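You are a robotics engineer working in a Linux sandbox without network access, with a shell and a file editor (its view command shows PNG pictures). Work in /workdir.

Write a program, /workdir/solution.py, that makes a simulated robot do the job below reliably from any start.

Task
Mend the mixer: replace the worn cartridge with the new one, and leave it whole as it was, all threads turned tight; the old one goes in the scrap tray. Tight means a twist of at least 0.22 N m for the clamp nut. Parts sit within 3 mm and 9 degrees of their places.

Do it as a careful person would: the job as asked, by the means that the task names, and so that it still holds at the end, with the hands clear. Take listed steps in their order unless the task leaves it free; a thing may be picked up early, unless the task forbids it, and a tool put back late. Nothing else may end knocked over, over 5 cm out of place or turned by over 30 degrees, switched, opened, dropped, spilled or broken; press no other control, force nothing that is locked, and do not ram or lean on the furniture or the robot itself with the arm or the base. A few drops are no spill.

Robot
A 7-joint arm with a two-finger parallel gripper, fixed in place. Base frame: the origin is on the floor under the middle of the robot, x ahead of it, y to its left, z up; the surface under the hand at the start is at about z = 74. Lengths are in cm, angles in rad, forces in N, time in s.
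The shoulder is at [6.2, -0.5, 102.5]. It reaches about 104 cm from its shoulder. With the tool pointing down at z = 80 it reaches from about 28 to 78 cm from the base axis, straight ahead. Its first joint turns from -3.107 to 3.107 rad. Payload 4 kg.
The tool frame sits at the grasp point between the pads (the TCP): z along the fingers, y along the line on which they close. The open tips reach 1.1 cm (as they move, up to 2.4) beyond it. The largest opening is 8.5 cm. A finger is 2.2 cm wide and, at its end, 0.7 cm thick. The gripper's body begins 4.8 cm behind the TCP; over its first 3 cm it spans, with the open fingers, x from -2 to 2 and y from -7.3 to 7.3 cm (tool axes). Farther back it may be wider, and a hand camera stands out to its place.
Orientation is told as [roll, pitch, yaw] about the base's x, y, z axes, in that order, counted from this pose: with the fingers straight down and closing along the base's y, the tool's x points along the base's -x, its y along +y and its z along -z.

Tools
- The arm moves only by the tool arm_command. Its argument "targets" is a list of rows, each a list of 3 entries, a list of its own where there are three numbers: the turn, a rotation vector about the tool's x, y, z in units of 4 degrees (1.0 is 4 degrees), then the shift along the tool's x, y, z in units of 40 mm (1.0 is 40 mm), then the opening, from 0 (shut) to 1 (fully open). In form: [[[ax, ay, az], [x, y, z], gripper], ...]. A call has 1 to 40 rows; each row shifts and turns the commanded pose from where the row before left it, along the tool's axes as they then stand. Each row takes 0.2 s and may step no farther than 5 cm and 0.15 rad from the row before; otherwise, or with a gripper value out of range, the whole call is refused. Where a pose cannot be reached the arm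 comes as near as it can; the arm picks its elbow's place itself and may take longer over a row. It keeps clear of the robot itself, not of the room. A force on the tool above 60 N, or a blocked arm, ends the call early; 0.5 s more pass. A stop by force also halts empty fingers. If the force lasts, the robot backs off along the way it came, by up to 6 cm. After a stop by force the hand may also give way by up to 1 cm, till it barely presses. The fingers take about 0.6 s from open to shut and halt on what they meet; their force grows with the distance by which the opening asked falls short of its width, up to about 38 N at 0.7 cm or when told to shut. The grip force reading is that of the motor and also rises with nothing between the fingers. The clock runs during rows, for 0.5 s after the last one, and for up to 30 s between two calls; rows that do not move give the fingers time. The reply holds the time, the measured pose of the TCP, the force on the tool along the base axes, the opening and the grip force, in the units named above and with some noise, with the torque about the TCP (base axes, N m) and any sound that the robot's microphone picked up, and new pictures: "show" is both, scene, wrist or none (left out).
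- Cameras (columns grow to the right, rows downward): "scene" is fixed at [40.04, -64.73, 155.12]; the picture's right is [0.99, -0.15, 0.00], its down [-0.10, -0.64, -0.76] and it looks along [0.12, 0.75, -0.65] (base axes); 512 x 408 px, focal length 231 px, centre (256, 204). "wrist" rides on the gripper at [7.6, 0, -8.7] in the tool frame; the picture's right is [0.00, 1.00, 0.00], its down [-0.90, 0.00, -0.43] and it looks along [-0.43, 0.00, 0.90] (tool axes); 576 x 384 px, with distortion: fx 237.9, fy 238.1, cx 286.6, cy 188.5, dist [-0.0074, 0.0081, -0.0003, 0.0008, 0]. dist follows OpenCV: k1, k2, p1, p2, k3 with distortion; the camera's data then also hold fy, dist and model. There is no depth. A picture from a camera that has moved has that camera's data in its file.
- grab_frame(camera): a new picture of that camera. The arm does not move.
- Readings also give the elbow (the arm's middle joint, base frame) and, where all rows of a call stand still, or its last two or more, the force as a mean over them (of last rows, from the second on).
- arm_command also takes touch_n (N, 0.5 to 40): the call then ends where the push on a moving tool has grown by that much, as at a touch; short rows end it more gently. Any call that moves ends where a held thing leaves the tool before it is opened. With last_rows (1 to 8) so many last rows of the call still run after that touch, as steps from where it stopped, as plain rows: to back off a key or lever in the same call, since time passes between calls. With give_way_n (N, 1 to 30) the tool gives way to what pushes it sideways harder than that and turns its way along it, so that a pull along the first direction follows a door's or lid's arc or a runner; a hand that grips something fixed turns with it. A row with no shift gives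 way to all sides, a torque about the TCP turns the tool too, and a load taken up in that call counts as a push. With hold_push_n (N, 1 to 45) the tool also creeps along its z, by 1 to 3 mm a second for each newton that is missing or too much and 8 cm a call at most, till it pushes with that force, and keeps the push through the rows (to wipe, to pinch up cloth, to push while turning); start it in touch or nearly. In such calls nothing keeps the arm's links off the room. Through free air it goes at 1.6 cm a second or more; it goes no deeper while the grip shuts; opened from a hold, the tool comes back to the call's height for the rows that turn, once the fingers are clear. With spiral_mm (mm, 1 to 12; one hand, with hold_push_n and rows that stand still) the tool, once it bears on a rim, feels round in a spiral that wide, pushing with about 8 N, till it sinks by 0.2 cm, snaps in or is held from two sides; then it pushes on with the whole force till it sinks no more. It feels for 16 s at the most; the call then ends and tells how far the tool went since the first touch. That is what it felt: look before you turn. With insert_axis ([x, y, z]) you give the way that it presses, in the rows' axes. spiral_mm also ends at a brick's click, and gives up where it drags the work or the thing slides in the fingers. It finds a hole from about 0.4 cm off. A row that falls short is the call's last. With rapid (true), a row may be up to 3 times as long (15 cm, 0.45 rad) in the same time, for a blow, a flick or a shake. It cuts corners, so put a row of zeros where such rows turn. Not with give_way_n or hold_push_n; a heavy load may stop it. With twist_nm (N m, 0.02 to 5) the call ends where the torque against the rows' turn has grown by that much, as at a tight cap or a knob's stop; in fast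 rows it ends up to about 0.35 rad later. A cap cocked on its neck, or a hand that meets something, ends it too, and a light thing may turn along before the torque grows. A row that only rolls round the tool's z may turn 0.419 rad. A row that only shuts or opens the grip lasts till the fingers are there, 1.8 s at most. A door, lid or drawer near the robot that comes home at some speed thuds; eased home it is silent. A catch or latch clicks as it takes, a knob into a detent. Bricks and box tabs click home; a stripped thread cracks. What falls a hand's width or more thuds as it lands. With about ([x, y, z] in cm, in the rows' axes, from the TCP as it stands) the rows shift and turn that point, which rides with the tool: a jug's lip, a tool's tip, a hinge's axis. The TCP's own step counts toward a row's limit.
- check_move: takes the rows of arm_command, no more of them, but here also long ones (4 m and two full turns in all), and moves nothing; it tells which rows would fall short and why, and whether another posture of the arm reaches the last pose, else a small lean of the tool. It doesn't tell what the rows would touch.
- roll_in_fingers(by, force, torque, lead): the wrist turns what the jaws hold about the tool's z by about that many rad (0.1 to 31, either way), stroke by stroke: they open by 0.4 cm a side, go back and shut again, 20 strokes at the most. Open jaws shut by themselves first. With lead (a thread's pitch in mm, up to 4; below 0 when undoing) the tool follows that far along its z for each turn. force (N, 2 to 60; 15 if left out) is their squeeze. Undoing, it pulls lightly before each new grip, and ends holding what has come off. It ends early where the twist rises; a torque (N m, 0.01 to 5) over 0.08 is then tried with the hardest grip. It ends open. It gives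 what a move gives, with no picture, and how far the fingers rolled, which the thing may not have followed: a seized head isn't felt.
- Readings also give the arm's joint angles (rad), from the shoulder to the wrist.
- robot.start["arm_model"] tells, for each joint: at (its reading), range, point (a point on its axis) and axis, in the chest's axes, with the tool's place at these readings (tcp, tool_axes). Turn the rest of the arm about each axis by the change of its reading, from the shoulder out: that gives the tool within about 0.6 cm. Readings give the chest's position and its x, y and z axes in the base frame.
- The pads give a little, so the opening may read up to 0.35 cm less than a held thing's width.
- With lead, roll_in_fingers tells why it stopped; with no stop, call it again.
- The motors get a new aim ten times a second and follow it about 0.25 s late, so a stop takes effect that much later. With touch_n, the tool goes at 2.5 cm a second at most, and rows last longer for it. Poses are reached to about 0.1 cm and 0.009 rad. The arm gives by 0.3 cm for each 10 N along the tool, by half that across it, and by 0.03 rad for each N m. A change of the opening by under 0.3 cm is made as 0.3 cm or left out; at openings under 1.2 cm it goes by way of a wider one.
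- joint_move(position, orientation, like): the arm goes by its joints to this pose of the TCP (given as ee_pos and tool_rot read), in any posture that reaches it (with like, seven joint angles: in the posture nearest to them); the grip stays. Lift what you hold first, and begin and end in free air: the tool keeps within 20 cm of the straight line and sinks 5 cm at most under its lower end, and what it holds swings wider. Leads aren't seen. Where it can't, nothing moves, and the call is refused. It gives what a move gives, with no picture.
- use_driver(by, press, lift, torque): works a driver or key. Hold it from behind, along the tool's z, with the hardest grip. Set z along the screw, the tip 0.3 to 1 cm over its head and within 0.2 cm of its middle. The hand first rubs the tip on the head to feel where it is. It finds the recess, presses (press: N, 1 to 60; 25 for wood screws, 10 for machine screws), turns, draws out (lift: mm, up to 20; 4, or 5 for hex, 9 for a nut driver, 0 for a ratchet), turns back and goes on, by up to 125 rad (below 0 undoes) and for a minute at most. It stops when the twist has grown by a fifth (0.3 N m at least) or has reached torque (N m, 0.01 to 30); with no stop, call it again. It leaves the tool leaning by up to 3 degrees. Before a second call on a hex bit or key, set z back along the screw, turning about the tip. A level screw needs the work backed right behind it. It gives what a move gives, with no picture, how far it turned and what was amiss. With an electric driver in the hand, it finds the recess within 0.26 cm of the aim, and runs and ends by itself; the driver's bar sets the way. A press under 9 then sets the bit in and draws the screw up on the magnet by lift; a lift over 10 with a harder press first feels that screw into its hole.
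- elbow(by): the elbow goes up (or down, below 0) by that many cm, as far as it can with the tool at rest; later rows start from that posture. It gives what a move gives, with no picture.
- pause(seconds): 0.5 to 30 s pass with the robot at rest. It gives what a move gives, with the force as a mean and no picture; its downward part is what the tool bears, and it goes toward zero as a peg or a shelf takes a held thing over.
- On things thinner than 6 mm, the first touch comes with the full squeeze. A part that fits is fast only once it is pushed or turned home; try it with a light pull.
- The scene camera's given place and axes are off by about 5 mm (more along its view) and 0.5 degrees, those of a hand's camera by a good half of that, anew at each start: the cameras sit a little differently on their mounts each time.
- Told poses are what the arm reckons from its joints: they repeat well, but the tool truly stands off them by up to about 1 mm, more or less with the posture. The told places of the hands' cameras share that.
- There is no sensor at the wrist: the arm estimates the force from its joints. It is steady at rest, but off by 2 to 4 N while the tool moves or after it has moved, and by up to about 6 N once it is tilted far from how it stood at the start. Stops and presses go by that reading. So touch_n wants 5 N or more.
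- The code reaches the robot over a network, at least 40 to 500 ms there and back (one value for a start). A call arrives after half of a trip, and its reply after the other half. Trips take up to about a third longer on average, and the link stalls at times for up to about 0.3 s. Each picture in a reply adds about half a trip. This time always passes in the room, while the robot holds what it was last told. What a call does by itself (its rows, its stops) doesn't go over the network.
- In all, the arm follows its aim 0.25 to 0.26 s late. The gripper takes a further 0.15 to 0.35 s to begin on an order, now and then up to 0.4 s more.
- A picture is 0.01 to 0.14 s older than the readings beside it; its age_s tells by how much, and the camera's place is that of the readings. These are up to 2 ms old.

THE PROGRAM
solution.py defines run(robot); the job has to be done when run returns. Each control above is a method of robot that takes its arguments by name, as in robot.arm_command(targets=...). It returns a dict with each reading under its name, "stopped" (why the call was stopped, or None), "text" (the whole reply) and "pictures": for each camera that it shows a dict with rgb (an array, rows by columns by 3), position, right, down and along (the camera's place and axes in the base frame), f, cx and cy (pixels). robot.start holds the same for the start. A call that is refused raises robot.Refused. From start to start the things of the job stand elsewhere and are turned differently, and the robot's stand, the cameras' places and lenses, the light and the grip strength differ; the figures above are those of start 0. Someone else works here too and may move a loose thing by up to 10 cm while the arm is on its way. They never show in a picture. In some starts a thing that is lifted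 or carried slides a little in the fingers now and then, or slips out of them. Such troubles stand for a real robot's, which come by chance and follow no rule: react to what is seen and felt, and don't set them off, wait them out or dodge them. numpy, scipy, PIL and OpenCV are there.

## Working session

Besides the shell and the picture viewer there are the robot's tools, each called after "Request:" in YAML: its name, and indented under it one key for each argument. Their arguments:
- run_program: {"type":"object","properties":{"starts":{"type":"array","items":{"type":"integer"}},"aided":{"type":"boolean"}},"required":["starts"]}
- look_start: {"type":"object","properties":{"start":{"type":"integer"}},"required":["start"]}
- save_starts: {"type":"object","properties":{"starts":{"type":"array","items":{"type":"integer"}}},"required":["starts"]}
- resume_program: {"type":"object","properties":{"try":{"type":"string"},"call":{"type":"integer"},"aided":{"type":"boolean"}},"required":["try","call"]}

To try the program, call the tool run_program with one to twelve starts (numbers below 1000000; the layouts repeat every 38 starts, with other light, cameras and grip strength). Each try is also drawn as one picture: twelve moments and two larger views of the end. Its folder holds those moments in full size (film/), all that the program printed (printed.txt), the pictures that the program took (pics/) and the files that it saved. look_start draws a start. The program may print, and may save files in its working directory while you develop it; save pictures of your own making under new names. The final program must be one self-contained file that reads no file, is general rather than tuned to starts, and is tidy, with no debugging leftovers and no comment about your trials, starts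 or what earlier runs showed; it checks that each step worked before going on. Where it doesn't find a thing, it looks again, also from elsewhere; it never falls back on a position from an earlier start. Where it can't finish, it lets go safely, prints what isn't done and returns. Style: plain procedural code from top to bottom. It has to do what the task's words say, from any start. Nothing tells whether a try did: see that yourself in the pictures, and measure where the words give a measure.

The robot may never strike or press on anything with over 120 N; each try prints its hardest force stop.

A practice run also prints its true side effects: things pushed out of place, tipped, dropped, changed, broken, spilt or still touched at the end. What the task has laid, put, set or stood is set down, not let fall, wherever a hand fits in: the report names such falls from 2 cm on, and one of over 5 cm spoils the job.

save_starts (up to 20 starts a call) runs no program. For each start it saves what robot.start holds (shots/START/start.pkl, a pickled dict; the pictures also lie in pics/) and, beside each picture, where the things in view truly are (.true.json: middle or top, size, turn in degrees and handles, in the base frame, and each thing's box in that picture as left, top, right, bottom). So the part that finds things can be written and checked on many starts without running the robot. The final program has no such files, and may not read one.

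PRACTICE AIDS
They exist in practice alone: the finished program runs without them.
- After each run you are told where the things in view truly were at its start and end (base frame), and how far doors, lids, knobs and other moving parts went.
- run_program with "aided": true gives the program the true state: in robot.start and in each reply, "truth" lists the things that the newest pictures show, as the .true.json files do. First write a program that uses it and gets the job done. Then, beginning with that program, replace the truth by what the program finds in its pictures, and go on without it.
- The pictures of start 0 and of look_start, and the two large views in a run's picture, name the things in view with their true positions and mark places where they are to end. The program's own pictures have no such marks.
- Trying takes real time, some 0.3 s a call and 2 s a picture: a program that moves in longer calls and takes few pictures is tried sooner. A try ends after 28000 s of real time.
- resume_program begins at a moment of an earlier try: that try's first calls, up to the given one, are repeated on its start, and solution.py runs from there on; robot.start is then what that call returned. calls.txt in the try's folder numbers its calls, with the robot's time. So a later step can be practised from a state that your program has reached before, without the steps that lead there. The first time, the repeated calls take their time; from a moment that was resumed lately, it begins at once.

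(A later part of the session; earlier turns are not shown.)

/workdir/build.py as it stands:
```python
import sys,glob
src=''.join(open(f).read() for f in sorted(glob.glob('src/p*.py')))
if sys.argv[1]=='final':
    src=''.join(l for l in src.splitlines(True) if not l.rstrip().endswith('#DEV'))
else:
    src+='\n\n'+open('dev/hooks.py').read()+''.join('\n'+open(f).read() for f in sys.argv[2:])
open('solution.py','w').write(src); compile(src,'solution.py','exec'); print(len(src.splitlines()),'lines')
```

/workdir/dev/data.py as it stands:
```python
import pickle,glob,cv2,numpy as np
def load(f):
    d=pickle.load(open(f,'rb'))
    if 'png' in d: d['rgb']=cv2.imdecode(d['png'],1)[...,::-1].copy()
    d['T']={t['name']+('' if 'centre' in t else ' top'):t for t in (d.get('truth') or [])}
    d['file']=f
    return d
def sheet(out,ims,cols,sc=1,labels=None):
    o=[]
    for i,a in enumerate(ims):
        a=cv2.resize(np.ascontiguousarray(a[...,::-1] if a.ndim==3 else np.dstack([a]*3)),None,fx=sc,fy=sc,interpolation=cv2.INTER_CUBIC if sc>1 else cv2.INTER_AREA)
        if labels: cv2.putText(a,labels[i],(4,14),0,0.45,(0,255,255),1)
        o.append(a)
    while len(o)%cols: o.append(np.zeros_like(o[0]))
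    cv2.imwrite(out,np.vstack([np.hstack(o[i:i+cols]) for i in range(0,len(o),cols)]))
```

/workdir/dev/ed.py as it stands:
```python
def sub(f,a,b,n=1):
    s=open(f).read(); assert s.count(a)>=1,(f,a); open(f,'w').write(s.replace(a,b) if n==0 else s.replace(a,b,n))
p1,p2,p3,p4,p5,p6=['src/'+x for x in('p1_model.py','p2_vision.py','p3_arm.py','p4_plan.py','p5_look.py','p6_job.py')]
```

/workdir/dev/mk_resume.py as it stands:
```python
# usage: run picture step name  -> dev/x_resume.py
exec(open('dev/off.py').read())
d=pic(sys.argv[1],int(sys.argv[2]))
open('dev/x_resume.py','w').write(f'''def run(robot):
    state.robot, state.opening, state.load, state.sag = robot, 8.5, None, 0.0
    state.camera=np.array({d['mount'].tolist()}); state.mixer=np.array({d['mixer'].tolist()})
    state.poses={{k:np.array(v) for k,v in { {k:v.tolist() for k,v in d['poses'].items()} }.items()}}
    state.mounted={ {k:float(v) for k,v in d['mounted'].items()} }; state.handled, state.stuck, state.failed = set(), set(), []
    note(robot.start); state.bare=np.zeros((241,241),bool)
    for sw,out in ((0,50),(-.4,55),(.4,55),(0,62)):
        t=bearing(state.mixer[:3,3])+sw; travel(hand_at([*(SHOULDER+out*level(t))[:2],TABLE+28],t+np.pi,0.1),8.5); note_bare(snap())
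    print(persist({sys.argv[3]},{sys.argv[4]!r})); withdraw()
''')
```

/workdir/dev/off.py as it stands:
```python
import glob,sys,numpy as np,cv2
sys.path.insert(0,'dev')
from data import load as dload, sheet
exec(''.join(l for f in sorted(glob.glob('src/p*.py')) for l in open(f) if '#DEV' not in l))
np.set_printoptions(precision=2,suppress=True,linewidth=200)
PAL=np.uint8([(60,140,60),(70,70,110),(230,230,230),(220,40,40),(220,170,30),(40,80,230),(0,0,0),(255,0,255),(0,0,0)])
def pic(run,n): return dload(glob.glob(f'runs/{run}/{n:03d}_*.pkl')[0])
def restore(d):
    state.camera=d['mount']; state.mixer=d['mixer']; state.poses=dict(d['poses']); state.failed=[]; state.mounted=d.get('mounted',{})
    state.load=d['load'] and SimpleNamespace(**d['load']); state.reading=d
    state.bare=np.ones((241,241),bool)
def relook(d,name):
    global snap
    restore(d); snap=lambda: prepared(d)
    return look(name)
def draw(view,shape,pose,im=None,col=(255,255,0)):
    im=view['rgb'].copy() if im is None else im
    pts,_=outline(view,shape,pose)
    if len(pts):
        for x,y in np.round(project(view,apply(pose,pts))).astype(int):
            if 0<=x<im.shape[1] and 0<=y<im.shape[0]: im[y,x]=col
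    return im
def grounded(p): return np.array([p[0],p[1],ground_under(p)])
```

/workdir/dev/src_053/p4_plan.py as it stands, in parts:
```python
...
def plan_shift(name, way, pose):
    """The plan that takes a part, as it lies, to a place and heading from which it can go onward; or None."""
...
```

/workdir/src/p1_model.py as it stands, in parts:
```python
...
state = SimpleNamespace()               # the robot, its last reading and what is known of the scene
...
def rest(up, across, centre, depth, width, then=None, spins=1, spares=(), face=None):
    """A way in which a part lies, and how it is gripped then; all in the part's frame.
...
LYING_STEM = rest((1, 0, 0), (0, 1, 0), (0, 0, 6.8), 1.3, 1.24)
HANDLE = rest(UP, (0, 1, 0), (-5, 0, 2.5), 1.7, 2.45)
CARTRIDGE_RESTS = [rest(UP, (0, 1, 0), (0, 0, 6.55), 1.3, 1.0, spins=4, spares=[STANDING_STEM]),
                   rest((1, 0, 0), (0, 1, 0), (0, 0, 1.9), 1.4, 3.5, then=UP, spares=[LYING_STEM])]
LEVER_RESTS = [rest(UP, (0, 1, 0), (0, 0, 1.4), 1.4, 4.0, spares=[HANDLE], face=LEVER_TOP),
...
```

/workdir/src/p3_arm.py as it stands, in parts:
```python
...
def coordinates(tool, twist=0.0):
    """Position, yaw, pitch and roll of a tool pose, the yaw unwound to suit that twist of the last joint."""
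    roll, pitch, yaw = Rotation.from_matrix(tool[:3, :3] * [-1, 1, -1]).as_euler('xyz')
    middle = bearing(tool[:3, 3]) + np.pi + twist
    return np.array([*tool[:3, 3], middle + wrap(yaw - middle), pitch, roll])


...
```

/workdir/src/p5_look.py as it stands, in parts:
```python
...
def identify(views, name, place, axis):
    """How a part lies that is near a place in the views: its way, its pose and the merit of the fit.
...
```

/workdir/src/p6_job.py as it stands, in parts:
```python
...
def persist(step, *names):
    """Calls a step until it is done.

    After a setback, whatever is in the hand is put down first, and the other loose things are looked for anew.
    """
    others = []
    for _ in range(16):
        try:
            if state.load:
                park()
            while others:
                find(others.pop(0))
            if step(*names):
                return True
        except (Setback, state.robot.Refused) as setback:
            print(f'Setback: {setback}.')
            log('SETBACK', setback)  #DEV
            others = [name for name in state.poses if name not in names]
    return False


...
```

```bash
cd /workdir && grep -v '^      \.' runs/057_start3/log.txt | grep -v '   way' | sed -n '/felt top trim dome/,$p' | grep -v "hover" | cut -c1-150; echo; grep -v '^      \.' runs/057_start27/log.txt | sed -n '/DROP worn/,$p' | grep -v '   way' | head -20 | cut -c1-150; grep -n "picture" runs/057_start27/log.txt | tail -3
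```

```text
   felt top trim dome 40 0.06
SIGHT lever merit 0.74 up [-0.08  0.   -1.  ] [41.27 38.95] err [0.1  0.05 0.1 ] yaw err -178.9 true tilt 175
PLAN lever [42.29 38.13 77.39  5.66  0.79 -0.  ] -> [41.39 33.55 77.26  4.79 -0.79  0.  ]
   carrying height lever 7.0
   put down lever 0.1
SIGHT lever merit 0.48 up [0.13 0.99 0.  ] [41.18 32.92] err [-0.08  0.06  0.01] yaw err -89.7 true tilt 90
PLAN lever [37.08 30.02 76.72  3.3   0.    0.  ] -> [38.45 31.04 78.44  3.64 -0.3   1.11]
   carrying height lever 7.0
   put down lever -0.07
SIGHT lever merit 0.74 up [0. 0. 1.] [41.96 33.6 ] err [-0.01  0.07 -0.1 ] yaw err 0.4 true tilt 0
PLAN lever [41.96 33.6  76.81  3.65  0.    0.  ] -> [62.49  9.05 89.65  3.14 -0.    0.  ]
SETBACK the lever has slipped
SIGHT scrap tray merit 0.58 up [0. 0. 1.] [ 60.38 -20.91] err [-0.12  0.09  0.  ] yaw err 90.0 true tilt 0
SIGHT worn cartridge merit 0.82 up [0. 0. 1.] [ 60.35 -20.97] err [-0.02  0.06 -0.02] yaw err 0.1 true tilt 0
   felt top lever 0 -0.63
SIGHT lever merit 0.53 up [0.13 0.99 0.  ] [64.91 34.2 ] err [0.07 0.1  0.01] yaw err -90.6 true tilt 90
PLAN lever [63.59 39.05 76.72  4.52  0.    0.  ] -> [59.53 41.05 78.44  3.64  0.3  -1.11]
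   carrying height lever 7.0
   put down lever -0.05
SIGHT lever merit 0.74 up [0. 0. 1.] [56.17 38.5 ] err [ 0.09  0.03 -0.1 ] yaw err -1.1 true tilt 0
SHIFT lever 4.0
PLAN lever [56.17 38.5  76.81  3.61  0.    0.  ] -> [56.49 39.05 76.81  3.14  0.    0.  ]
   carrying height lever 7.0
   put down lever 0.1
SIGHT lever merit 0.72 up [0. 0. 1.] [56.43 39.1 ] err [-0.05  0.08 -0.1 ] yaw err -0.5 true tilt 0
PLAN lever [56.43 39.1  76.81  6.27  0.    0.  ] -> [62.49  9.05 89.65  3.14 -0.    0.  ]
DROP lever [-5.3 26.1 19.5] w 5.17
SETBACK the lever was let go (test)
SIGHT scrap tray merit 0.58 up [0. 0. 1.] [ 60.37 -20.98] err [-0.13  0.02  0.  ] yaw err 90.1 true tilt 0
SIGHT worn cartridge merit 0.82 up [0. 0. 1.] [ 60.35 -20.98] err [-0.02  0.05 -0.02] yaw err 0.2 true tilt 0
   felt top lever 0 -0.68
SIGHT lever merit 0.40 up [0.13 0.99 0.  ] [56.57 41.54] err [ 0.14 -0.04  0.01] yaw err -88.8 true tilt 90
PLAN lever [55.43 46.43 76.72  4.49  0.    0.  ] -> [59.53 41.05 78.44  3.64  0.3  -1.11]
   carrying height lever 7.0
   put down lever -0.07
SIGHT lever merit 0.75 up [0. 0. 1.] [56.79 38.07] err [-0.01  0.03 -0.1 ] yaw err -0.6 true tilt 0
SHIFT lever 4.0
PLAN lever [56.79 38.07 76.81  3.71  0.    0.  ] -> [56.49 39.05 76.81  3.14  0.    0.  ]
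   carrying height lever 7.0
   put down lever 0.06
SIGHT lever merit 0.73 up [0. 0. 1.] [56.46 39.15] err [-0.02  0.06 -0.1 ] yaw err -0.7 true tilt 0
PLAN lever [56.46 39.15 76.81  6.29  0.    0.  ] -> [62.49  9.05 89.65  3.14 -0.    0.  ]
SETBACK the lever has slipped
SIGHT scrap tray merit 0.64 up [0. 0. 1.] [ 60.39 -20.87] err [-0.11  0.13 -0.  ] yaw err 90.0 true tilt 0
SIGHT worn cartridge merit 0.83 up [0. 0. 1.] [ 60.36 -20.99] err [-0.01  0.04 -0.02] yaw err 0.4 true tilt 0
   felt top lever 0 -0.66
SIGHT lever merit 0.89 up [-0.08  0.   -1.  ] [47.71 45.98] err [-0.04  0.05  0.1 ] yaw err -179.9 true tilt 175
PLAN lever [46.66 45.8  77.59  6.51 -0.61  0.  ] -> [56.03 39.6  77.01  2.17  0.96  0.  ]
   carrying height lever 7.0
   put down lever 0.09
SIGHT lever merit 0.53 up [0.13 0.99 0.  ] [56.35 38.96] err [0.03 0.16 0.01] yaw err -90.6 true tilt 90
PLAN lever [53.87 34.32 76.76  3.79  0.21  0.  ] -> [53.21 36.96 78.54  3.83 -0.2   1.06]
   carrying height lever 7.0
   put down lever -0.1
SIGHT lever merit 0.80 up [0. 0. 1.] [56.23 39.5 ] err [ 0.03  0.07 -0.1 ] yaw err 0.8 true tilt 0
PLAN lever [56.23 39.5  76.81  3.7   0.    0.  ] -> [62.49  9.05 89.65  3.14 -0.    0.  ]
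SETBACK the lever has slipped
SIGHT scrap tray merit 0.63 up [0. 0. 1.] [ 60.37 -20.88] err [-0.13  0.12 -0.  ] yaw err 90.0 true tilt 0
SIGHT worn cartridge merit 0.82 up [0. 0. 1.] [ 60.39 -20.97] err [ 0.02  0.06 -0.02] yaw err -0.0 true tilt 0
   felt top lever 0 -0.64
SIGHT lever merit 0.96 up [-0.08  0.   -1.  ] [60.27 31.28] err [-0.    0.01  0.1 ] yaw err 179.8 true tilt 175
SHIFT lever 4.0
PLAN lever [60.29 31.22 77.93  3.36  0.    0.  ] -> [44.55 36.05 77.93  4.71 -0.   -0.  ]
   carrying height lever 7.0
SETBACK the lever has slipped
SIGHT scrap tray merit 0.59 up [0. 0. 1.] [ 60.38 -20.97] err [-0.12  0.03  0.  ] yaw err 90.2 true tilt 0
SIGHT worn cartridge merit 0.83 up [0. 0. 1.] [ 60.35 -20.96] err [-0.02  0.07 -0.02] yaw err -0.1 true tilt 0
   felt top lever 0 -0.6
SIGHT lever merit 0.89 up [-0.08  0.   -1.  ] [50.11 34.5 ] err [ 0.02 -0.03  0.1 ] yaw err 179.7 true tilt 175
PLAN lever [50.47 35.16 77.77  4.31 -0.42  0.  ] -> [52.93 39.74 76.7   2.17  1.15  0.  ]
   carrying height lever 7.0
   put down lever 0.14
SIGHT lever merit 0.50 up [0.13 0.99 0.  ] [53.23 38.76] err [0.01 0.17 0.01] yaw err -89.7 true tilt 90
PLAN lever [50.75 34.12 76.76  3.79  0.21  0.  ] -> [50.21 36.96 78.54  3.83 -0.2   1.06]
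   carrying height lever 7.0
   put down lever -0.08
SIGHT lever merit 0.77 up [0. 0. 1.] [53.6  39.46] err [ 0.05  0.04 -0.1 ] yaw err 0.1 true tilt 0
PLAN lever [53.6  39.46 76.81  3.74  0.    0.  ] -> [62.49  9.05 89.65  3.14 -0.    0.  ]
SETBACK the lever has slipped

DROP worn cartridge [ -2.1 -30.1  19.4] w 2.17
SETBACK the worn cartridge was let go (test)
SIGHT new cartridge merit 0.84 up [0. 0. 1.] [60.92  0.56] err [-0.    0.04 -0.02] yaw err 1.0 true tilt 0
SIGHT lever merit 0.85 up [0. 0. 1.] [47.57 41.18] err [ 0.05  0.04 -0.1 ] yaw err 0.7 true tilt 0
SIGHT trim dome merit 0.87 up [0. 0. 1.] [54.99 27.49] err [-0.01 -0.01 -0.06] yaw err 0.3 true tilt 0
SIGHT limit ring merit 0.92 up [0. 0. 1.] [41.43 26.09] err [-0.07 -0.01 -0.02] yaw err 0.0 true tilt 0
SIGHT clamp nut merit 0.94 up [0. 0. 1.] [71.51 -0.99] err [ 0.01  0.01 -0.07] yaw err -179.8 true tilt 0
SIGHT scrap tray merit 0.57 up [0. 0. 1.] [ 60.4  -15.87] err [-0.1  -0.07  0.  ] yaw err 90.9 true tilt 0
SIGHT scrap tray merit 0.55 up [0. 0. 1.] [ 60.39 -15.9 ] err [-0.11 -0.1   0.  ] yaw err 90.5 true tilt 0
   felt top worn cartridge 0 -0.7
SIGHT worn cartridge merit 0.67 up [1. 0. 0.] [ 62.59 -16.61] err [-0.06  0.15 -0.4 ] yaw err 172.2 true tilt 78
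SETBACK the hand cannot get at the worn cartridge
SIGHT new cartridge merit 0.83 up [0. 0. 1.] [60.91  0.57] err [-0.02  0.05 -0.03] yaw err 1.0 true tilt 0
SIGHT lever merit 0.82 up [0. 0. 1.] [47.55 41.16] err [ 0.03  0.04 -0.1 ] yaw err 0.4 true tilt 0
SIGHT trim dome merit 0.83 up [0. 0. 1.] [54.98 27.48] err [-0.02 -0.02 -0.06] yaw err -0.0 true tilt 0
SIGHT limit ring merit 0.92 up [0. 0. 1.] [41.45 26.09] err [-0.05 -0.01 -0.02] yaw err 0.2 true tilt 0
SIGHT clamp nut merit 0.93 up [0. 0. 1.] [71.52 -0.97] err [ 0.02  0.03 -0.07] yaw err -179.8 true tilt 0
SIGHT scrap tray merit 0.55 up [0. 0. 1.] [ 60.39 -15.77] err [-0.11  0.03 -0.  ] yaw err 90.5 true tilt 0
SIGHT scrap tray merit 0.55 up [0. 0. 1.] [ 60.41 -15.89] err [-0.09 -0.09  0.  ] yaw err 90.6 true tilt 0
SIGHT worn cartridge merit 0.69 up [1. 0. 0.] [ 62.53 -16.68] err [-0.11  0.06 -0.4 ] yaw err 39.8 true tilt 78
1485:      . picture 284 look_from-inspect
1490:      . picture 285 look_from-inspect
1492:      . picture 286 look_from-inspect
```

```bash
cd /workdir && grep -B7 "SETBACK the lever has slipped" runs/057_start3/log.txt | cut -c1-260
```

```text
   hover share 0.5
      . lower<grasp t 857.9 p [41.98, 33.59, 80.88] [-0.003, -0.003, -2.621] F [2.2, -0.2, -0.1] w 6.39 j [ 0.8  0.7  0.   1.7 -0.   0.8 -0.2]  
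      . lower<grasp t 862.0 p [42.01, 33.58, 76.85] [-0.003, -0.002, -2.63] F [1.5, 0.1, -1.8] w 6.39 j [ 0.8  0.8  0.   1.7 -0.1  0.7 -0.2]  
      . grasp<pick_up t 864.1 p [42.02, 33.58, 76.86] [-0.003, -0.002, -2.63] F [1.6, 0.4, -1.6] w 4.01 j [ 0.8  0.8  0.   1.7 -0.   0.7 -0.2]  
      . travel<mount t 866.5 p [41.96, 33.64, 93.48] [0.002, 0.002, -2.63] F [1.7, 1.5, -3.0] w 4.01 j [ 0.8  0.5  0.1  1.5 -0.   1.1 -0.2]  
      . travel<mount t 868.1 p [52.26, 21.31, 93.5] [-0.003, 0.0, -2.886] F [0.4, 2.5, -0.5] w 2.69 j [ 0.5  0.6  0.1  1.5 -0.1  1.1 -0.1] stopped in row 6: the held thing left the tool; the commanded pose is  ['heard: thud']
      . travel<mount t 871.7 p [52.26, 21.31, 93.49] [0.0, 0.0, -2.887] F [0.6, 1.8, -0.8] w 0.0 j [ 0.5  0.6  0.1  1.5 -0.1  1.1 -0.1]  
SETBACK the lever has slipped
--
   hover share 0.77
      . lower<grasp t 1170.8 p [56.48, 39.08, 80.84] [0.003, -0.001, 0.004] F [2.0, 0.3, 0.7] w 6.43 j [ 0.4  1.1 -0.8  1.   0.7  1.3  2.1]  
      . lower<grasp t 1174.8 p [56.43, 39.14, 76.8] [0.003, -0.001, 0.004] F [1.1, 1.2, 0.8] w 6.43 j [ 0.4  1.2 -0.7  1.   0.7  1.2  2.1]  
      . grasp<pick_up t 1176.9 p [56.44, 39.14, 76.81] [0.003, -0.001, 0.004] F [1.0, 1.0, 0.8] w 4.01 j [ 0.4  1.2 -0.7  1.   0.7  1.2  2.1]  
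      . travel<mount t 1179.3 p [56.36, 39.13, 93.48] [0.002, 0.0, 0.005] F [2.0, -0.2, -2.2] w 4.01 j [ 0.4  1.  -0.8  0.8  0.6  1.5  2.2]  
      . travel<mount t 1181.7 p [58.75, 27.37, 93.51] [0.0, 0.002, -1.231] F [2.3, 0.9, -1.0] w 0.17 j [ 0.2  0.8 -0.6  1.1  0.4  1.4  1.2] stopped in row 10: the held thing left the tool; the commanded pose is ['heard: thud']
      . travel<mount t 1185.3 p [58.75, 27.36, 93.52] [0.0, 0.0, -1.229] F [2.3, 0.8, -0.9] w 0.0 j [ 0.2  0.8 -0.6  1.1  0.4  1.4  1.2]  
SETBACK the lever has slipped
--
      . picture 135 pick_up-install
   hover share 0.46
      . lower<grasp t 1322.1 p [56.27, 39.48, 80.85] [-0.002, -0.002, -2.585] F [2.4, 0.2, 0.5] w 6.39 j [ 0.6  1.  -0.   1.   0.   1.1 -0.1]  
      . lower<grasp t 1326.1 p [56.27, 39.46, 76.76] [-0.002, -0.002, -2.585] F [0.8, 0.0, -1.8] w 6.39 j [ 0.6  1.1 -0.   1.   0.   1.1 -0.1]  
      . grasp<pick_up t 1328.2 p [56.3, 39.5, 76.82] [-0.002, 0.0, -2.585] F [0.7, -0.2, -2.0] w 4.01 j [ 0.6  1.1 -0.   1.   0.   1.1 -0.1]  
      . travel<mount t 1330.3 p [56.26, 39.48, 90.83] [-0.003, 0.004, -2.585] F [0.7, -0.7, -3.1] w 2.89 j [ 0.6  0.9 -0.1  0.9  0.   1.4 -0.1] stopped in row 8: the held thing left the tool; the commanded pose is  
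      . travel<mount t 1333.9 p [56.26, 39.48, 90.83] [-0.002, 0.002, -2.585] F [0.9, -0.4, -2.8] w 0.0 j [ 0.6  0.9 -0.1  0.9  0.   1.4 -0.1]  
SETBACK the lever has slipped
--
      . lower<grasp t 1381.2 p [60.3, 31.23, 81.95] [-0.002, -0.004, -2.925] F [1.4, 0.5, 0.0] w 6.43 j [ 0.5  1.   0.   1.1 -0.   1.1 -0.3]  
      . lower<grasp t 1385.0 p [60.25, 31.29, 77.87] [-0.002, -0.004, -2.925] F [1.1, 2.0, 0.4] w 6.43 j [ 0.5  1.   0.   1.1 -0.   1.  -0.3]  
      . grasp<pick_up t 1387.1 p [60.29, 31.3, 77.92] [-0.004, 0.004, -2.925] F [1.0, 1.7, 0.1] w 4.08 j [ 0.5  1.   0.   1.1 -0.   1.  -0.3]  
   carrying height lever 7.0
      . travel<put_down t 1388.2 p [60.21, 31.26, 81.1] [-0.004, 0.004, -2.925] F [1.8, -0.7, -3.1] w 4.08 j [ 0.5  1.   0.   1.1 -0.   1.1 -0.3]  
      . travel<put_down t 1390.7 p [44.65, 35.99, 81.08] [0.007, 0.0, -1.578] F [3.1, -0.9, -1.6] w 1.22 j [ 0.6  0.8 -0.3  1.5  0.3  0.9  0.6] stopped in row 10: the held thing left the tool; the commanded pose is 
      . travel<put_down t 1394.3 p [44.64, 35.99, 81.08] [0.007, 0.0, -1.578] F [3.2, -0.5, -1.3] w 0.0 j [ 0.6  0.8 -0.3  1.5  0.3  0.9  0.6]  
SETBACK the lever has slipped
--
      . picture 159 pick_up-install
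   hover share 0.47
      . lower<grasp t 1530.1 p [53.53, 39.47, 80.89] [-0.003, -0.003, -2.545] F [3.4, 0.9, 0.3] w 6.43 j [ 0.7  1.   0.1  1.1 -0.1  1.1 -0.1]  
      . lower<grasp t 1534.3 p [53.56, 39.43, 76.78] [-0.003, -0.002, -2.545] F [2.4, -1.0, -0.1] w 6.43 j [ 0.7  1.   0.1  1.1 -0.1  1.  -0. ]  
      . grasp<pick_up t 1535.7 p [53.58, 39.45, 76.81] [-0.003, -0.002, -2.545] F [2.3, -0.9, 0.1] w 4.01 j [ 0.7  1.   0.1  1.1 -0.1  1.  -0. ]  
      . travel<mount t 1537.9 p [53.6, 39.43, 91.18] [-0.003, -0.002, -2.545] F [1.1, 0.7, -0.7] w 0.0 j [ 0.7  0.8  0.1  1.  -0.1  1.3 -0. ] stopped in row 8: the held thing left the tool; the commanded pose is  
      . travel<mount t 1541.5 p [53.59, 39.45, 91.18] [-0.003, -0.002, -2.545] F [1.1, 0.8, -0.6] w 0.0 j [ 0.7  0.8  0.1  1.  -0.1  1.3 -0. ]  
SETBACK the lever has slipped
```

```bash
cd /workdir && cat > /tmp/t4.py <<'EOF'
exec(open('dev/off.py').read())
ims=[]
for n in [285,286]:
    d=pic('057_start27',n); ims.append(cv2.resize(d['rgb'][:260,100:480],None,fx=2,fy=2,interpolation=cv2.INTER_CUBIC))
cv2.imwrite('/tmp/a.png',np.hstack(ims)[...,::-1])
EOF
python /tmp/t4.py
```

```text
(no output)
```

View /tmp/a.png

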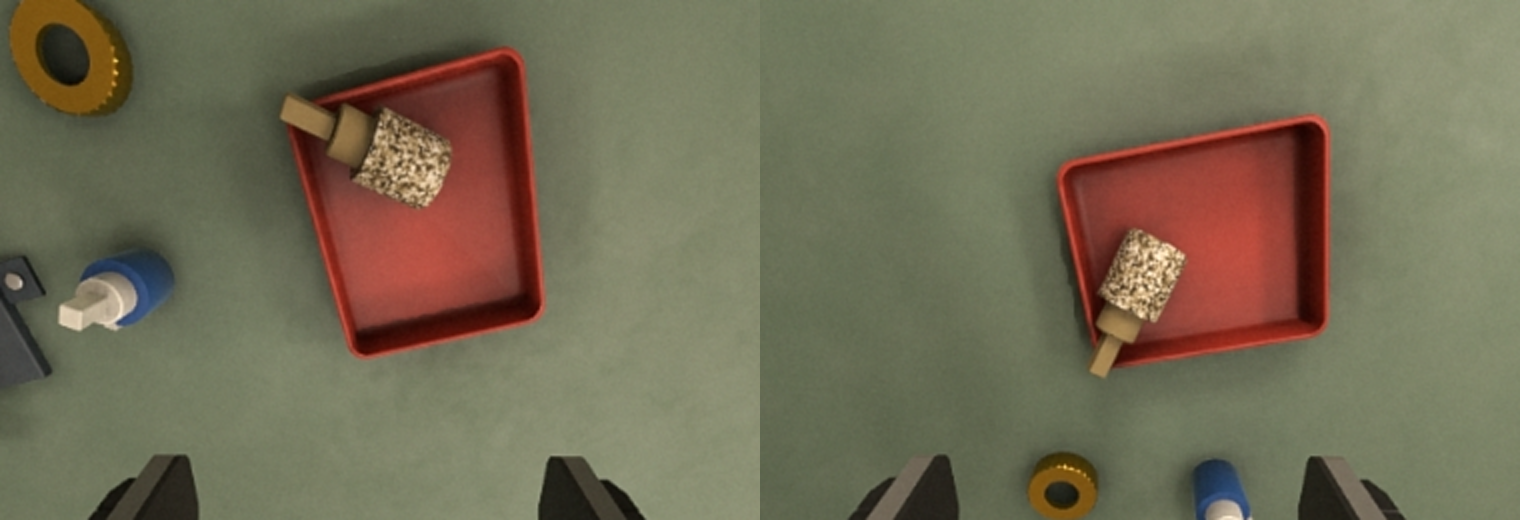

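```bash
cd /workdir && cat > /tmp/e.py <<'EOF'
exec(open('dev/ed.py').read())
sub(p6,"""    others = []
    for _ in range(16):""","""    others, setbacks = [], 0
    for _ in range(50):""")
sub(p6,"""            others = [name for name in state.poses if name not in names]
""","""            others, setbacks = [name for name in state.poses if name not in names], setbacks + 1
            if setbacks == 15:
                break
""")
sub(p1,"HANDLE = rest(","LYING_FOOT = rest((1, 0, 0), (0, 1, 0), (0, 0, 0.6), 1.6, 3.5)\nHANDLE = rest(")
sub(p1,"spares=[LYING_STEM])]","spares=[LYING_STEM, LYING_FOOT])]")
EOF
python /tmp/e.py; cat > /tmp/t5.py <<'EOF'
exec(open('dev/off.py').read())
name='worn cartridge'
views=[relook(pic('057_start27',n),name) for n in (285,286)]
s=identify(views,name,np.array([64,-14,75]),np.zeros(2)); print(s.merit,s.pose[:3,3]); state.poses[name]=s.pose; state.aim=s.pose
c=plan_shift(name,s.way,s.pose); print(c and (coordinates(c.tool),c.width))
EOF
python /tmp/t5.py; grep -B2 "DROP worn" runs/057_start27/log.txt | cut -c1-100;  grep -A12 "DROP worn" runs/057_start27/log.txt | grep picture; grep pause runs/057_start27/calls.txt
```

```text
0.7265956123881915 [ 62.56 -16.65  76.15]
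(array([ 62.25, -17.08,  78.06,   0.95,  -0.79,  -0.  ]), 3.5)
      . travel<put_down t 412.9 p [60.35, -16.04, 93.39] [-0.002, 0.001, 2.616] F [0.0, 0.8, 0.9] w 
      . travel<put_down t 416.4 p [60.36, -16.03, 93.4] [-0.002, 0.001, 2.618] F [-0.1, 0.7, 1.0] w 
DROP worn cartridge [ -2.1 -30.1  19.4] w 2.17
      . picture 46 look_from-inspect
      . picture 47 look_from-inspect
      . picture 48 look_from-inspect
24 36.1 s pause
63 126.6 s pause
154 416.4 s pause
```

```bash
cd /workdir && python dev/mk_resume.py 057_start27 285 scrap "worn cartridge"; python build.py dev dev/x_resume.py
```

```text
1380 lines
```

Request:
resume_program:
  try: "057_start27"
  call: 154
  aided: true

```text
start 27: the program ran to its end; ended at 551 s after 69 calls; force stops 0; side effects: mx worn was dropped, not set down; picture: runs/058_start27/film.png
truly, at the start (base frame, cm): new cartridge middle [60.8, 0.6, 77.9], turned 57.0 degrees; mixer lever middle [59.7, 14.0, 88.6], turned -90.0 degrees; trim dome middle [62.5, 14.0, 85.2], turned -90.0 degrees; scrap tray top [60.5, -16.0, 74.4], turned -90.0 degrees
truly, at the end (base frame, cm): new cartridge middle [60.8, 0.6, 77.9], turned 57.0 degrees; limit ring middle [41.5, 26.1, 74.5], turned -90.0 degrees; mixer lever middle [44.8, 41.1, 75.8], turned -90.0 degrees; clamp nut middle [71.5, -1.0, 74.9], turned 90.0 degrees; trim dome middle [55.0, 27.5, 75.7], turned -90.0 degrees; worn cartridge middle [61.1, -15.9, 76.4], turned 90.0 degrees; scrap tray top [60.5, -15.8, 74.4], turned -90.0 degrees; scrap tray middle [60.5, -15.8, 75.5], turned -90.0 degrees
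True
```

```bash
cd /workdir && grep -v '   way' runs/058_start27/log.txt | grep -v "picture\|look_from" | cut -c1-200; cat > /tmp/t4.py <<'EOF'
exec(open('dev/off.py').read())
ims=[]
fs=sorted(glob.glob('runs/058_start27/*.pkl'))
for f in fs[-8:]:
    d=dload(f); ims.append(d['rgb'][:, 88:488]); print(f,[ (t['centre'],t.get('tilt')) for t in d['truth'] if 'worn' in t['name'] and 'centre' in t])
cv2.imwrite('/tmp/a.png',np.vstack([np.hstack(ims[:4]),np.hstack(ims[4:])])[...,::-1])
EOF
python /tmp/t4.py
```

```text
      . run<<module> t 416.4 p [60.34, -16.03, 93.4] [-0.002, 0.002, 2.618] F [-0.1, 0.7, 1.0] w 2.17 j [-0.2  0.7  0.1  1.2 -0.1  1.2 -0.2]  
      . travel<run t 419.0 p [54.73, 12.11, 102.13] [-0.002, 0.098, -2.899] F [1.2, -2.6, 0.0] w 8.51 j [ 0.1  0.4 -0.1  1.4  0.1  1.2 -0.1]  
      . travel<run t 421.4 p [60.59, -8.57, 102.03] [-0.003, 0.094, 2.983] F [0.6, -0.4, 1.8] w 8.51 j [-0.2  0.5 -0.   1.2  0.   1.3 -0. ]  
      . travel<run t 425.4 p [50.14, 33.07, 102.03] [0.004, 0.099, -2.501] F [0.6, -1.3, 0.4] w 8.51 j [ 0.5  0.5 -0.3  1.2  0.2  1.3 -0.1]  
      . travel<run t 428.0 p [66.38, 14.93, 101.93] [-0.009, 0.098, -2.894] F [-0.4, 0.1, 0.4] w 8.51 j [ 0.2  0.7 -0.1  0.9  0.1  1.4 -0. ]  
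SIGHT scrap tray merit 0.53 up [0. 0. 1.] [ 60.4  -15.78] err [-0.1   0.02 -0.  ] yaw err 90.4 true tilt 0
SIGHT worn cartridge merit 0.65 up [1. 0. 0.] [ 62.59 -16.66] err [-0.07  0.1  -0.4 ] yaw err 144.8 true tilt 78
SHIFT worn cartridge 3.5
PLAN worn cartridge [ 62.29 -17.1   78.06   0.96  -0.79   0.  ] -> [50.76 -1.44 77.66  2.09 -0.79  0.  ]
      . travel<pick_up t 447.3 p [62.3, -17.15, 93.51] [-0.004, -0.005, 0.955] F [1.7, -0.1, 0.6] w 5.93 j [-0.1  0.8  0.5  1.1 -0.4  1.3 -1.7]  
      . travel<pick_up t 449.2 p [62.27, -17.18, 93.5] [-0.009, -0.783, 0.958] F [-2.1, -0.9, 0.5] w 5.93 j [-0.6  0.8  0.2  1.4 -1.   1.3 -1. ]  
      . pick_up<make_room t 453.2 p [62.28, -17.17, 85.0] [0.004, -0.789, 0.958] F [-2.3, -2.8, 2.1] w 5.93 j [-0.6  0.9  0.1  1.4 -1.   1.2 -0.9]  
   hover share 0.83
      . lower<grasp t 455.3 p [62.25, -17.12, 82.06] [0.003, -0.789, 0.96] F [-2.0, -1.5, 1.4] w 5.93 j [-0.6  1.   0.1  1.4 -1.   1.1 -0.9]  
      . lower<grasp t 459.3 p [62.27, -17.11, 78.05] [-0.007, -0.784, 0.958] F [-1.4, -0.9, 1.8] w 5.93 j [-0.6  1.   0.1  1.4 -1.1  1.1 -0.8]  
      . grasp<pick_up t 461.2 p [62.27, -17.12, 78.04] [-0.007, -0.784, 0.958] F [-1.4, -1.0, 1.8] w 3.48 j [-0.6  1.   0.1  1.4 -1.1  1.1 -0.8]  
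   carrying height worn cartridge 19.5
      . travel<put_down t 463.4 p [62.25, -17.21, 93.49] [-0.005, -0.782, 0.958] F [-1.5, -2.0, 0.6] w 3.48 j [-0.6  0.8  0.2  1.4 -0.9  1.3 -1.1]  
      . travel<put_down t 465.2 p [62.27, -17.19, 93.51] [-0.002, 0.004, 0.956] F [0.6, 0.2, -0.8] w 3.48 j [-0.1  0.8  0.5  1.1 -0.3  1.3 -1.7]  
      . travel<put_down t 467.6 p [50.75, -1.46, 93.46] [0.002, -0.005, 2.096] F [0.7, -0.7, -1.6] w 3.48 j [ 0.1  0.4  0.2  1.7 -0.1  1.  -0.9]  
      . put_down<make_room t 469.6 p [50.83, -1.49, 93.55] [-0.002, -0.787, 2.098] F [-0.2, -1.0, -0.9] w 3.48 j [-0.3  0.9  0.1  1.2 -0.5  1.7 -0.6]  
      . lower<put_down t 475.0 p [50.77, -1.52, 81.61] [0.0, -0.789, 2.098] F [-1.1, 0.1, 0.9] w 3.48 j [-0.3  1.   0.1  1.3 -0.5  1.5 -0.5]  
      . lower<put_down t 479.5 p [50.83, -1.51, 77.67] [0.0, -0.787, 2.098] F [-0.2, -1.9, 1.0] w 3.48 j [-0.3  1.1  0.1  1.3 -0.5  1.5 -0.4] stopped in row 19: the force on the tool changed by as muc
   put down worn cartridge 0.02
      . let_go<put_down t 480.9 p [50.83, -1.51, 77.67] [0.0, -0.787, 2.098] F [-0.1, -2.0, 0.8] w 5.93 j [-0.3  1.1  0.1  1.3 -0.5  1.5 -0.4]  
      . put_down<make_room t 483.3 p [52.19, -3.95, 80.44] [0.0, -0.787, 2.098] F [-0.2, -0.2, -0.7] w 5.93 j [-0.4  1.1  0.1  1.2 -0.5  1.6 -0.5]  
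SIGHT scrap tray merit 0.63 up [0. 0. 1.] [ 60.38 -15.87] err [-0.12 -0.07  0.  ] yaw err 90.5 true tilt 0
SIGHT worn cartridge merit 0.81 up [1. 0. 0.] [50.77 -0.88] err [-0.06  0.03 -0.1 ] yaw err -174.3 true tilt 84
PLAN worn cartridge [49.87  0.79 77.15  2.06  0.    0.  ] -> [ 62.48 -15.87  77.55   3.14   0.    -0.  ]
      . travel<pick_up t 501.4 p [49.91, 0.84, 93.45] [0.007, -0.002, 2.066] F [-0.3, 0.1, -0.2] w 5.93 j [ 0.2  0.4  0.2  1.7 -0.1  1.  -1. ]  
      . pick_up<scrap t 505.8 p [49.85, 0.73, 84.2] [0.0, -0.002, 2.063] F [1.1, -0.3, 0.2] w 5.93 j [ 0.1  0.6  0.2  1.8 -0.1  0.8 -1. ]  
   hover share 0.81
      . lower<grasp t 508.0 p [49.72, 0.93, 81.17] [0.0, -0.002, 2.063] F [0.3, -0.3, 0.5] w 5.93 j [ 0.1  0.6  0.2  1.9 -0.2  0.7 -0.9]  
      . lower<grasp t 512.0 p [49.8, 0.95, 77.07] [-0.002, 0.0, 2.072] F [0.7, -0.5, 1.9] w 5.93 j [ 0.1  0.7  0.2  1.9 -0.2  0.6 -0.9]  
      . grasp<pick_up t 514.1 p [49.82, 0.94, 77.08] [-0.002, 0.0, 2.072] F [0.6, -0.4, 2.0] w 3.48 j [ 0.1  0.7  0.2  1.9 -0.2  0.6 -0.9]  
   carrying height worn cartridge 19.5
      . travel<put_down t 516.6 p [49.73, 0.93, 93.42] [0.0, 0.0, 2.072] F [1.0, -0.7, -1.6] w 3.48 j [ 0.2  0.4  0.2  1.7 -0.1  1.  -1. ]  
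      . travel<put_down t 518.8 p [62.52, -15.85, 93.42] [-0.002, 0.005, 3.14] F [-0.3, -0.8, 0.1] w 3.48 j [-0.3  0.7 -0.   1.1  0.   1.3  0.3]  
      . put_down<scrap t 519.8 p [62.51, -15.85, 93.53] [0.003, -0.002, -3.137] F [-0.1, -0.2, -0.5] w 3.48 j [-0.3  0.7 -0.   1.1  0.   1.3  0.3]  
      . lower<put_down t 525.4 p [62.53, -15.89, 81.47] [0.003, -0.002, -3.137] F [0.1, -1.2, -0.3] w 3.48 j [-0.3  0.9 -0.   1.3  0.   1.   0.3]  
      . lower<put_down t 529.5 p [62.51, -15.91, 78.07] [0.003, -0.002, -3.137] F [0.4, -1.2, 1.2] w 3.48 j [-0.3  0.9 -0.   1.3  0.   0.9  0.3] stopped in row 18: the force on the tool changed by as 
   early touch 0.6
      . lower<put_down t 530.8 p [62.51, -15.9, 78.07] [0.003, -0.002, -3.137] F [0.0, -1.0, 0.6] w 3.48 j [-0.3  0.9 -0.   1.3  0.   0.9  0.3] stopped in row 3: the force on the tool changed by as mu
   put down worn cartridge 0.6
      . let_go<put_down t 532.2 p [62.52, -15.91, 78.08] [0.003, -0.002, -3.137] F [0.1, -1.2, 0.5] w 5.93 j [-0.3  0.9 -0.   1.3  0.   0.9  0.3]  
      . put_down<scrap t 534.4 p [62.43, -15.9, 82.09] [0.003, -0.004, -3.137] F [0.3, -1.2, -1.1] w 5.93 j [-0.3  0.9 -0.   1.3  0.   1.   0.3]  
SIGHT scrap tray merit 0.55 up [0. 0. 1.] [ 60.39 -15.9 ] err [-0.11 -0.1   0.  ] yaw err 90.5 true tilt 0
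SIGHT worn cartridge merit 0.63 up [1. 0. 0.] [ 65.03 -15.89] err [ 0.05  0.01 -0.1 ] yaw err 177.7 true tilt 84
      . travel<withdraw t 551.1 p [46.57, -11.65, 106.0] [0.002, 0.002, 2.859] F [0.9, -0.5, -1.9] w 8.51 j [-0.2  0.3  0.1  1.5 -0.   1.4  0. ]  
runs/058_start27/014_look_from-inspect.pkl [([49.0, 2.5, 76.0], 84)]
runs/058_start27/015_look_from-inspect.pkl [([49.0, 2.5, 76.0], 84)]
runs/058_start27/016_pick_up-scrap.pkl [([49.0, 2.5, 76.0], 84)]
runs/058_start27/017_put_down-scrap.pkl [([60.7, -15.8, 91.6], 91)]
runs/058_start27/018_look_from-inspect.pkl [([61.1, -15.9, 76.4], 84)]
runs/058_start27/019_look_from-inspect.pkl [([61.1, -15.9, 76.4], 84)]
runs/058_start27/020_look_from-inspect.pkl [([61.1, -15.9, 76.4], 84)]
runs/058_start27/021_look_from-inspect.pkl [([61.1, -15.9, 76.4], 84)]
```

View /tmp/a.png

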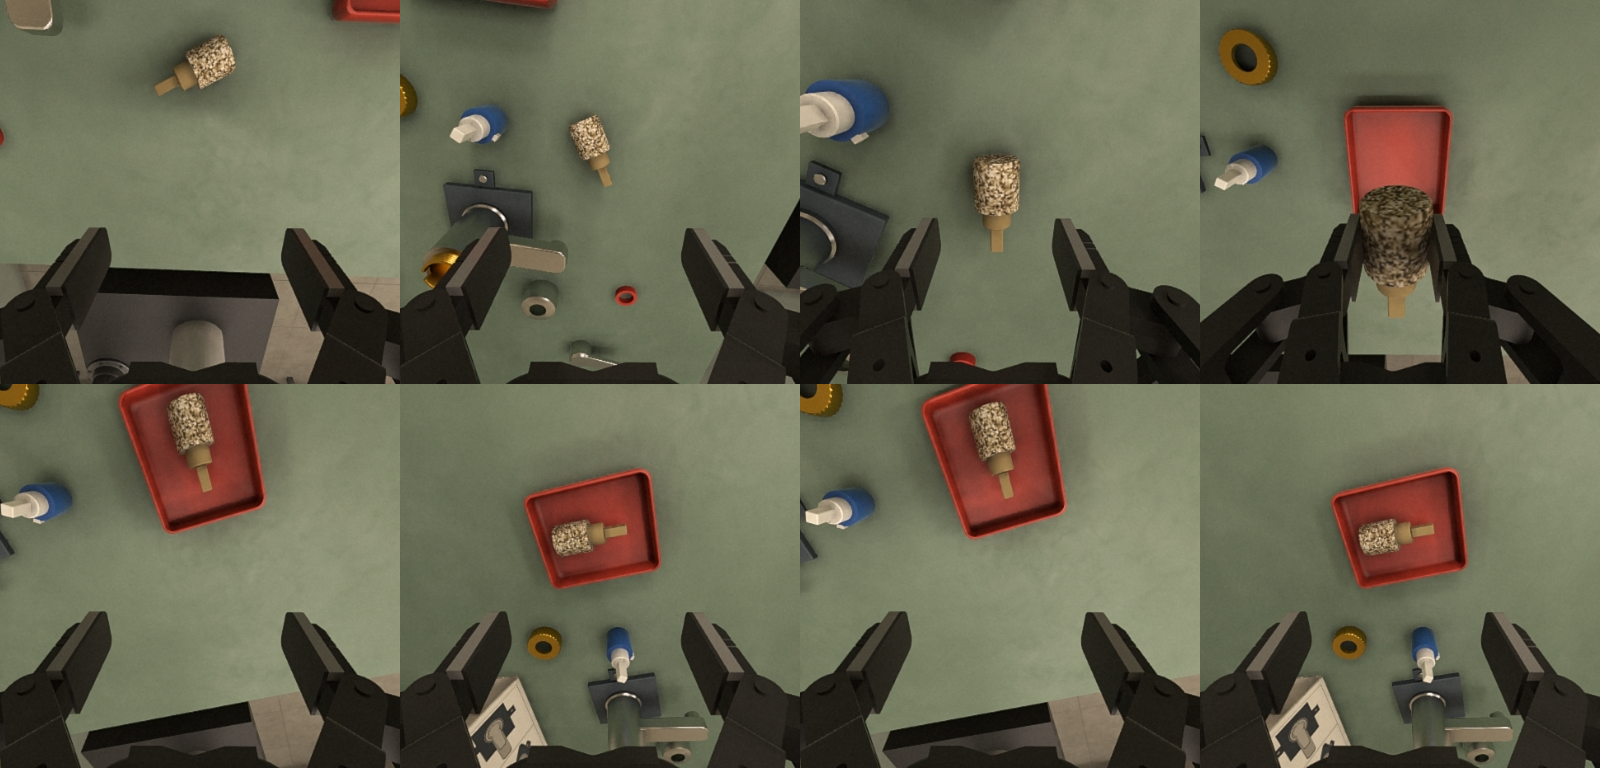

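```bash
cd /workdir && python build.py final && awk 'length>120{print FILENAME": "FNR}' solution.py; grep -n "log(\|log_\|DEV\|truth\|open(" solution.py; python -m pyflakes solution.py 2>&1 | head; mkdir -p dev/src_059 && cp src/* dev/src_059/ && diff -r dev/src_052 src
```

```text
1287 lines
33:# log(red / green) and log(blue / green) of each colour, once the table's green is scaled to grey
209:    light = np.log(smooth / table + 0.04)
python3.13: No module named pyflakes
diff -r dev/src_052/p1_model.py src/p1_model.py
5a6
> from contextlib import suppress
26a28,30
> # the wide views of a search: bearing from the mixer's, reach, and outward lean of the hand
> LOOKOUTS = [(0, 50, 0.2), (0, 36, 0.2), (-0.45, 50, 0.2), (0.45, 50, 0.2), (0, 62, 0.2),
>             (-0.8, 40, 0.2), (0.8, 40, 0.2), (-0.35, 62, 0.5), (0.35, 62, 0.5)]
125a130
> LEVER_TOP = [(PALE, drum((1.6, 2.75))), (PALE, slab((-1, 1.35, 2.6), (-7.05, 0.98, 3.25), (-7.35, 0.7, 3.25)))]
143c148
< def rest(up, across, centre, depth, width, then=None, spins=1, spares=()):
---
> def rest(up, across, centre, depth, width, then=None, spins=1, spares=(), face=None):
148c153,154
<     `spares` are rougher grips, which serve only to move the part aside.
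---
>     `spares` are rougher grips, which serve only to move the part aside. `face` is all that shows of a chrome
>     part when its sides mirror the table.
151c157
<                            width=width, then=then, spins=spins, spares=spares)
---
>                            width=width, then=then, spins=spins, spares=spares, face=face)
162a169
> LYING_FOOT = rest((1, 0, 0), (0, 1, 0), (0, 0, 0.6), 1.6, 3.5)
165,167c172,174
<                    rest((1, 0, 0), (0, 1, 0), (0, 0, 1.9), 1.4, 3.5, then=UP, spares=[LYING_STEM])]
< LEVER_RESTS = [rest(UP, (0, 1, 0), (0, 0, 1.4), 1.4, 4.0, spares=[HANDLE]),
<                rest((0.45, 0, 0.89), (0, 1, 0), (0, 0, 1.7), 1.4, 4.0, then=UP, spares=[HANDLE]),
---
>                    rest((1, 0, 0), (0, 1, 0), (0, 0, 1.9), 1.4, 3.5, then=UP, spares=[LYING_STEM, LYING_FOOT])]
> LEVER_RESTS = [rest(UP, (0, 1, 0), (0, 0, 1.4), 1.4, 4.0, spares=[HANDLE], face=LEVER_TOP),
>                rest((0.45, 0, 0.89), (0, 1, 0), (0, 0, 1.7), 1.4, 4.0, then=UP, spares=[HANDLE], face=LEVER_TOP),
diff -r dev/src_052/p3_arm.py src/p3_arm.py
140c140,141
<         move(upright(state.aim, HIGH))
---
>         with suppress(Setback):
>             move(upright(state.aim, HIGH))
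diff -r dev/src_052/p5_look.py src/p5_look.py
39,40c39,44
<     """Looks from over a place, or from as near to it as reach and room allow."""
<     tool, heights = within_reach(hand_at([place[0], place[1], TABLE + height], yaw, pitch)), height_map()
---
>     """Looks from over a place, or from as near to it as reach and room allow, with the hand leaning toward it."""
>     unwind()
>     outward, out, heights = level(bearing(place)), max(reach_of(place), 28), height_map()
>     tool = within_reach(hand_at([*(SHOULDER + out * outward)[:2], TABLE + height], yaw, pitch))
>     lean = np.clip((out - reach_of(tool[:3, 3]) - 3) / 22, 0, 0.5)
>     tool = rigid(lean * np.cross(outward, UP), tool[:3, 3]) @ hand_at((0, 0, 0), yaw, pitch)
42c46
<         tool = shifted(tool, -level(bearing(place)))
---
>         tool = shifted(tool, -outward)
49a54
>     The merit counts edges, colours, and bare table all round, which the corner of a larger thing doesn't have.
53c58,60
<     for way, guide in product(part.rests, views):
---
>     plain = [(OTHER, corners) for _, corners in part.shape]
>     looks = [(way, part.shape, 1) for way in part.rests] + [(way, way.face, 0.8) for way in part.rests if way.face]
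>     for (way, shape, trust), guide in product(looks, views):
57,61c64,69
<             _, pose = match(guide, part.shape, [pose for pose in poses if pose[:2, 2] @ axis > -0.6], radius, cell)
<         share, pose = fit(views, part.shape, pose, ON_TABLE, slide=9 * under_spout(name, pose))
<         colour = np.mean([max(0, match(view, part.shape, [pose], 0.1, 0.1)[0]) for view in views])
<         sights.append(SimpleNamespace(way=way, pose=pose, merit=share * np.sqrt(colour), views=views))
<         log('   way', np.round(way.up, 1), round(share, 2), round(colour, 2), np.round(pose[:2, 3], 2))  #DEV
---
>             _, pose = match(guide, shape, [pose for pose in poses if pose[:2, 2] @ axis > -0.6], radius, cell)
>         share, pose = fit(views, shape, pose, ON_TABLE, slide=9 * under_spout(name, pose))
>         colour = np.mean([max(0, match(view, shape, [pose], 0.1, 0.1)[0]) for view in views])
>         apart = max(match(view, plain, [pose], 0.1, 0.1)[0] for view in views)
>         sights.append(SimpleNamespace(way=way, pose=pose, merit=trust * share * np.sqrt(colour) * apart, views=views))
>         log('   way', np.round(way.up, 1), round(share, 2), round(colour, 2), round(apart, 2), np.round(pose[:2, 3], 2))  #DEV
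81c89,93
<     """Where a part was last, the patches of its colour in one wide view after another, and under the spout."""
---
>     """Places at which a part may lie, each with whether it is a promising one.
> 
>     Promising are its last place and the patches of its colour in one wide view after another. Patches that
>     run into a larger thing or out of the view come last, as does the place under the spout.
>     """
83,85c95,97
<         yield middle_of(name, last)
<     grid = table_grid(state.mixer[:3, 3], MAP_HALF, MAP_CELL)
<     for swing, out in ((0, 50), (0, 36), (-0.45, 50), (0.45, 50), (0, 62), (-0.8, 40), (0.8, 40)):
---
>         yield middle_of(name, last), True
>     grid, doubtful = table_grid(state.mixer[:3, 3], MAP_HALF, MAP_CELL), [apply(state.mixer, (-9.5, 0, 0))]
>     for swing, out, lean in LOOKOUTS:
87,90c99,103
<         view = look_from(name, SHOULDER + out * level(toward), 34, toward + np.pi, 0.2)
<         count, _, sizes, middles = cv2.connectedComponentsWithStats(
<             np.uint8(map_colours(view) == PARTS[name].shape[0][0]))
<         for patch in sorted(range(1, count), key=lambda patch: -sizes[patch, 4])[:3]:
---
>         view = look_from(name, SHOULDER + out * level(toward), 34, toward + np.pi, lean)
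>         seen = map_colours(view)
>         count, labels, sizes, middles = cv2.connectedComponentsWithStats(np.uint8(seen == PARTS[name].shape[0][0]))
>         cut_off = labels[distances(seen != UNSEEN) < 3]
>         for patch in sorted(range(1, count), key=lambda patch: -sizes[patch, 4]):
92,94c105,113
<             if sizes[patch, 4] * MAP_CELL ** 2 > 3 and 22 < reach_of(place) < 90:
<                 yield place + (eye_of(view) - place) * 1.5 / (eye_of(view) - place)[2]
<     yield apply(state.mixer, (-9.5, 0, 0))
---
>             place = place + (eye_of(view) - place) * 1.5 / (eye_of(view) - place)[2]
>             if sizes[patch, 4] * MAP_CELL ** 2 < 3 or not 22 < reach_of(place) < 98:
>                 continue
>             if patch in cut_off:
>                 doubtful.append(place)
>             else:
>                 yield place, True
>     for place in sorted(doubtful, key=lambda place: norm(place - state.mixer[:3, 3])):
>         yield place, False
100,101c119,120
<     for place in likely_places(name, last):
<         if all(norm((place - other)[:2]) > 3 for other in tried):
---
>     for place, promising in likely_places(name, last):
>         if (promising or best.merit < 0.3) and all(norm((place - other)[:2]) > 3 for other in tried):
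108c127
<     if best.merit < 0.3:
---
>     if best.merit < 0.22:
diff -r dev/src_052/p6_job.py src/p6_job.py
256,257c256,261
<     """Calls a step until it is done; whatever is still in the hand after a setback is put down first."""
<     for _ in range(16):
---
>     """Calls a step until it is done.
> 
>     After a setback, whatever is in the hand is put down first, and the other loose things are looked for anew.
>     """
>     others, setbacks = [], 0
>     for _ in range(50):
260a265,266
>             while others:
>                 find(others.pop(0))
265a272,274
>             others, setbacks = [name for name in state.poses if name not in names], setbacks + 1
>             if setbacks == 15:
>                 break
```

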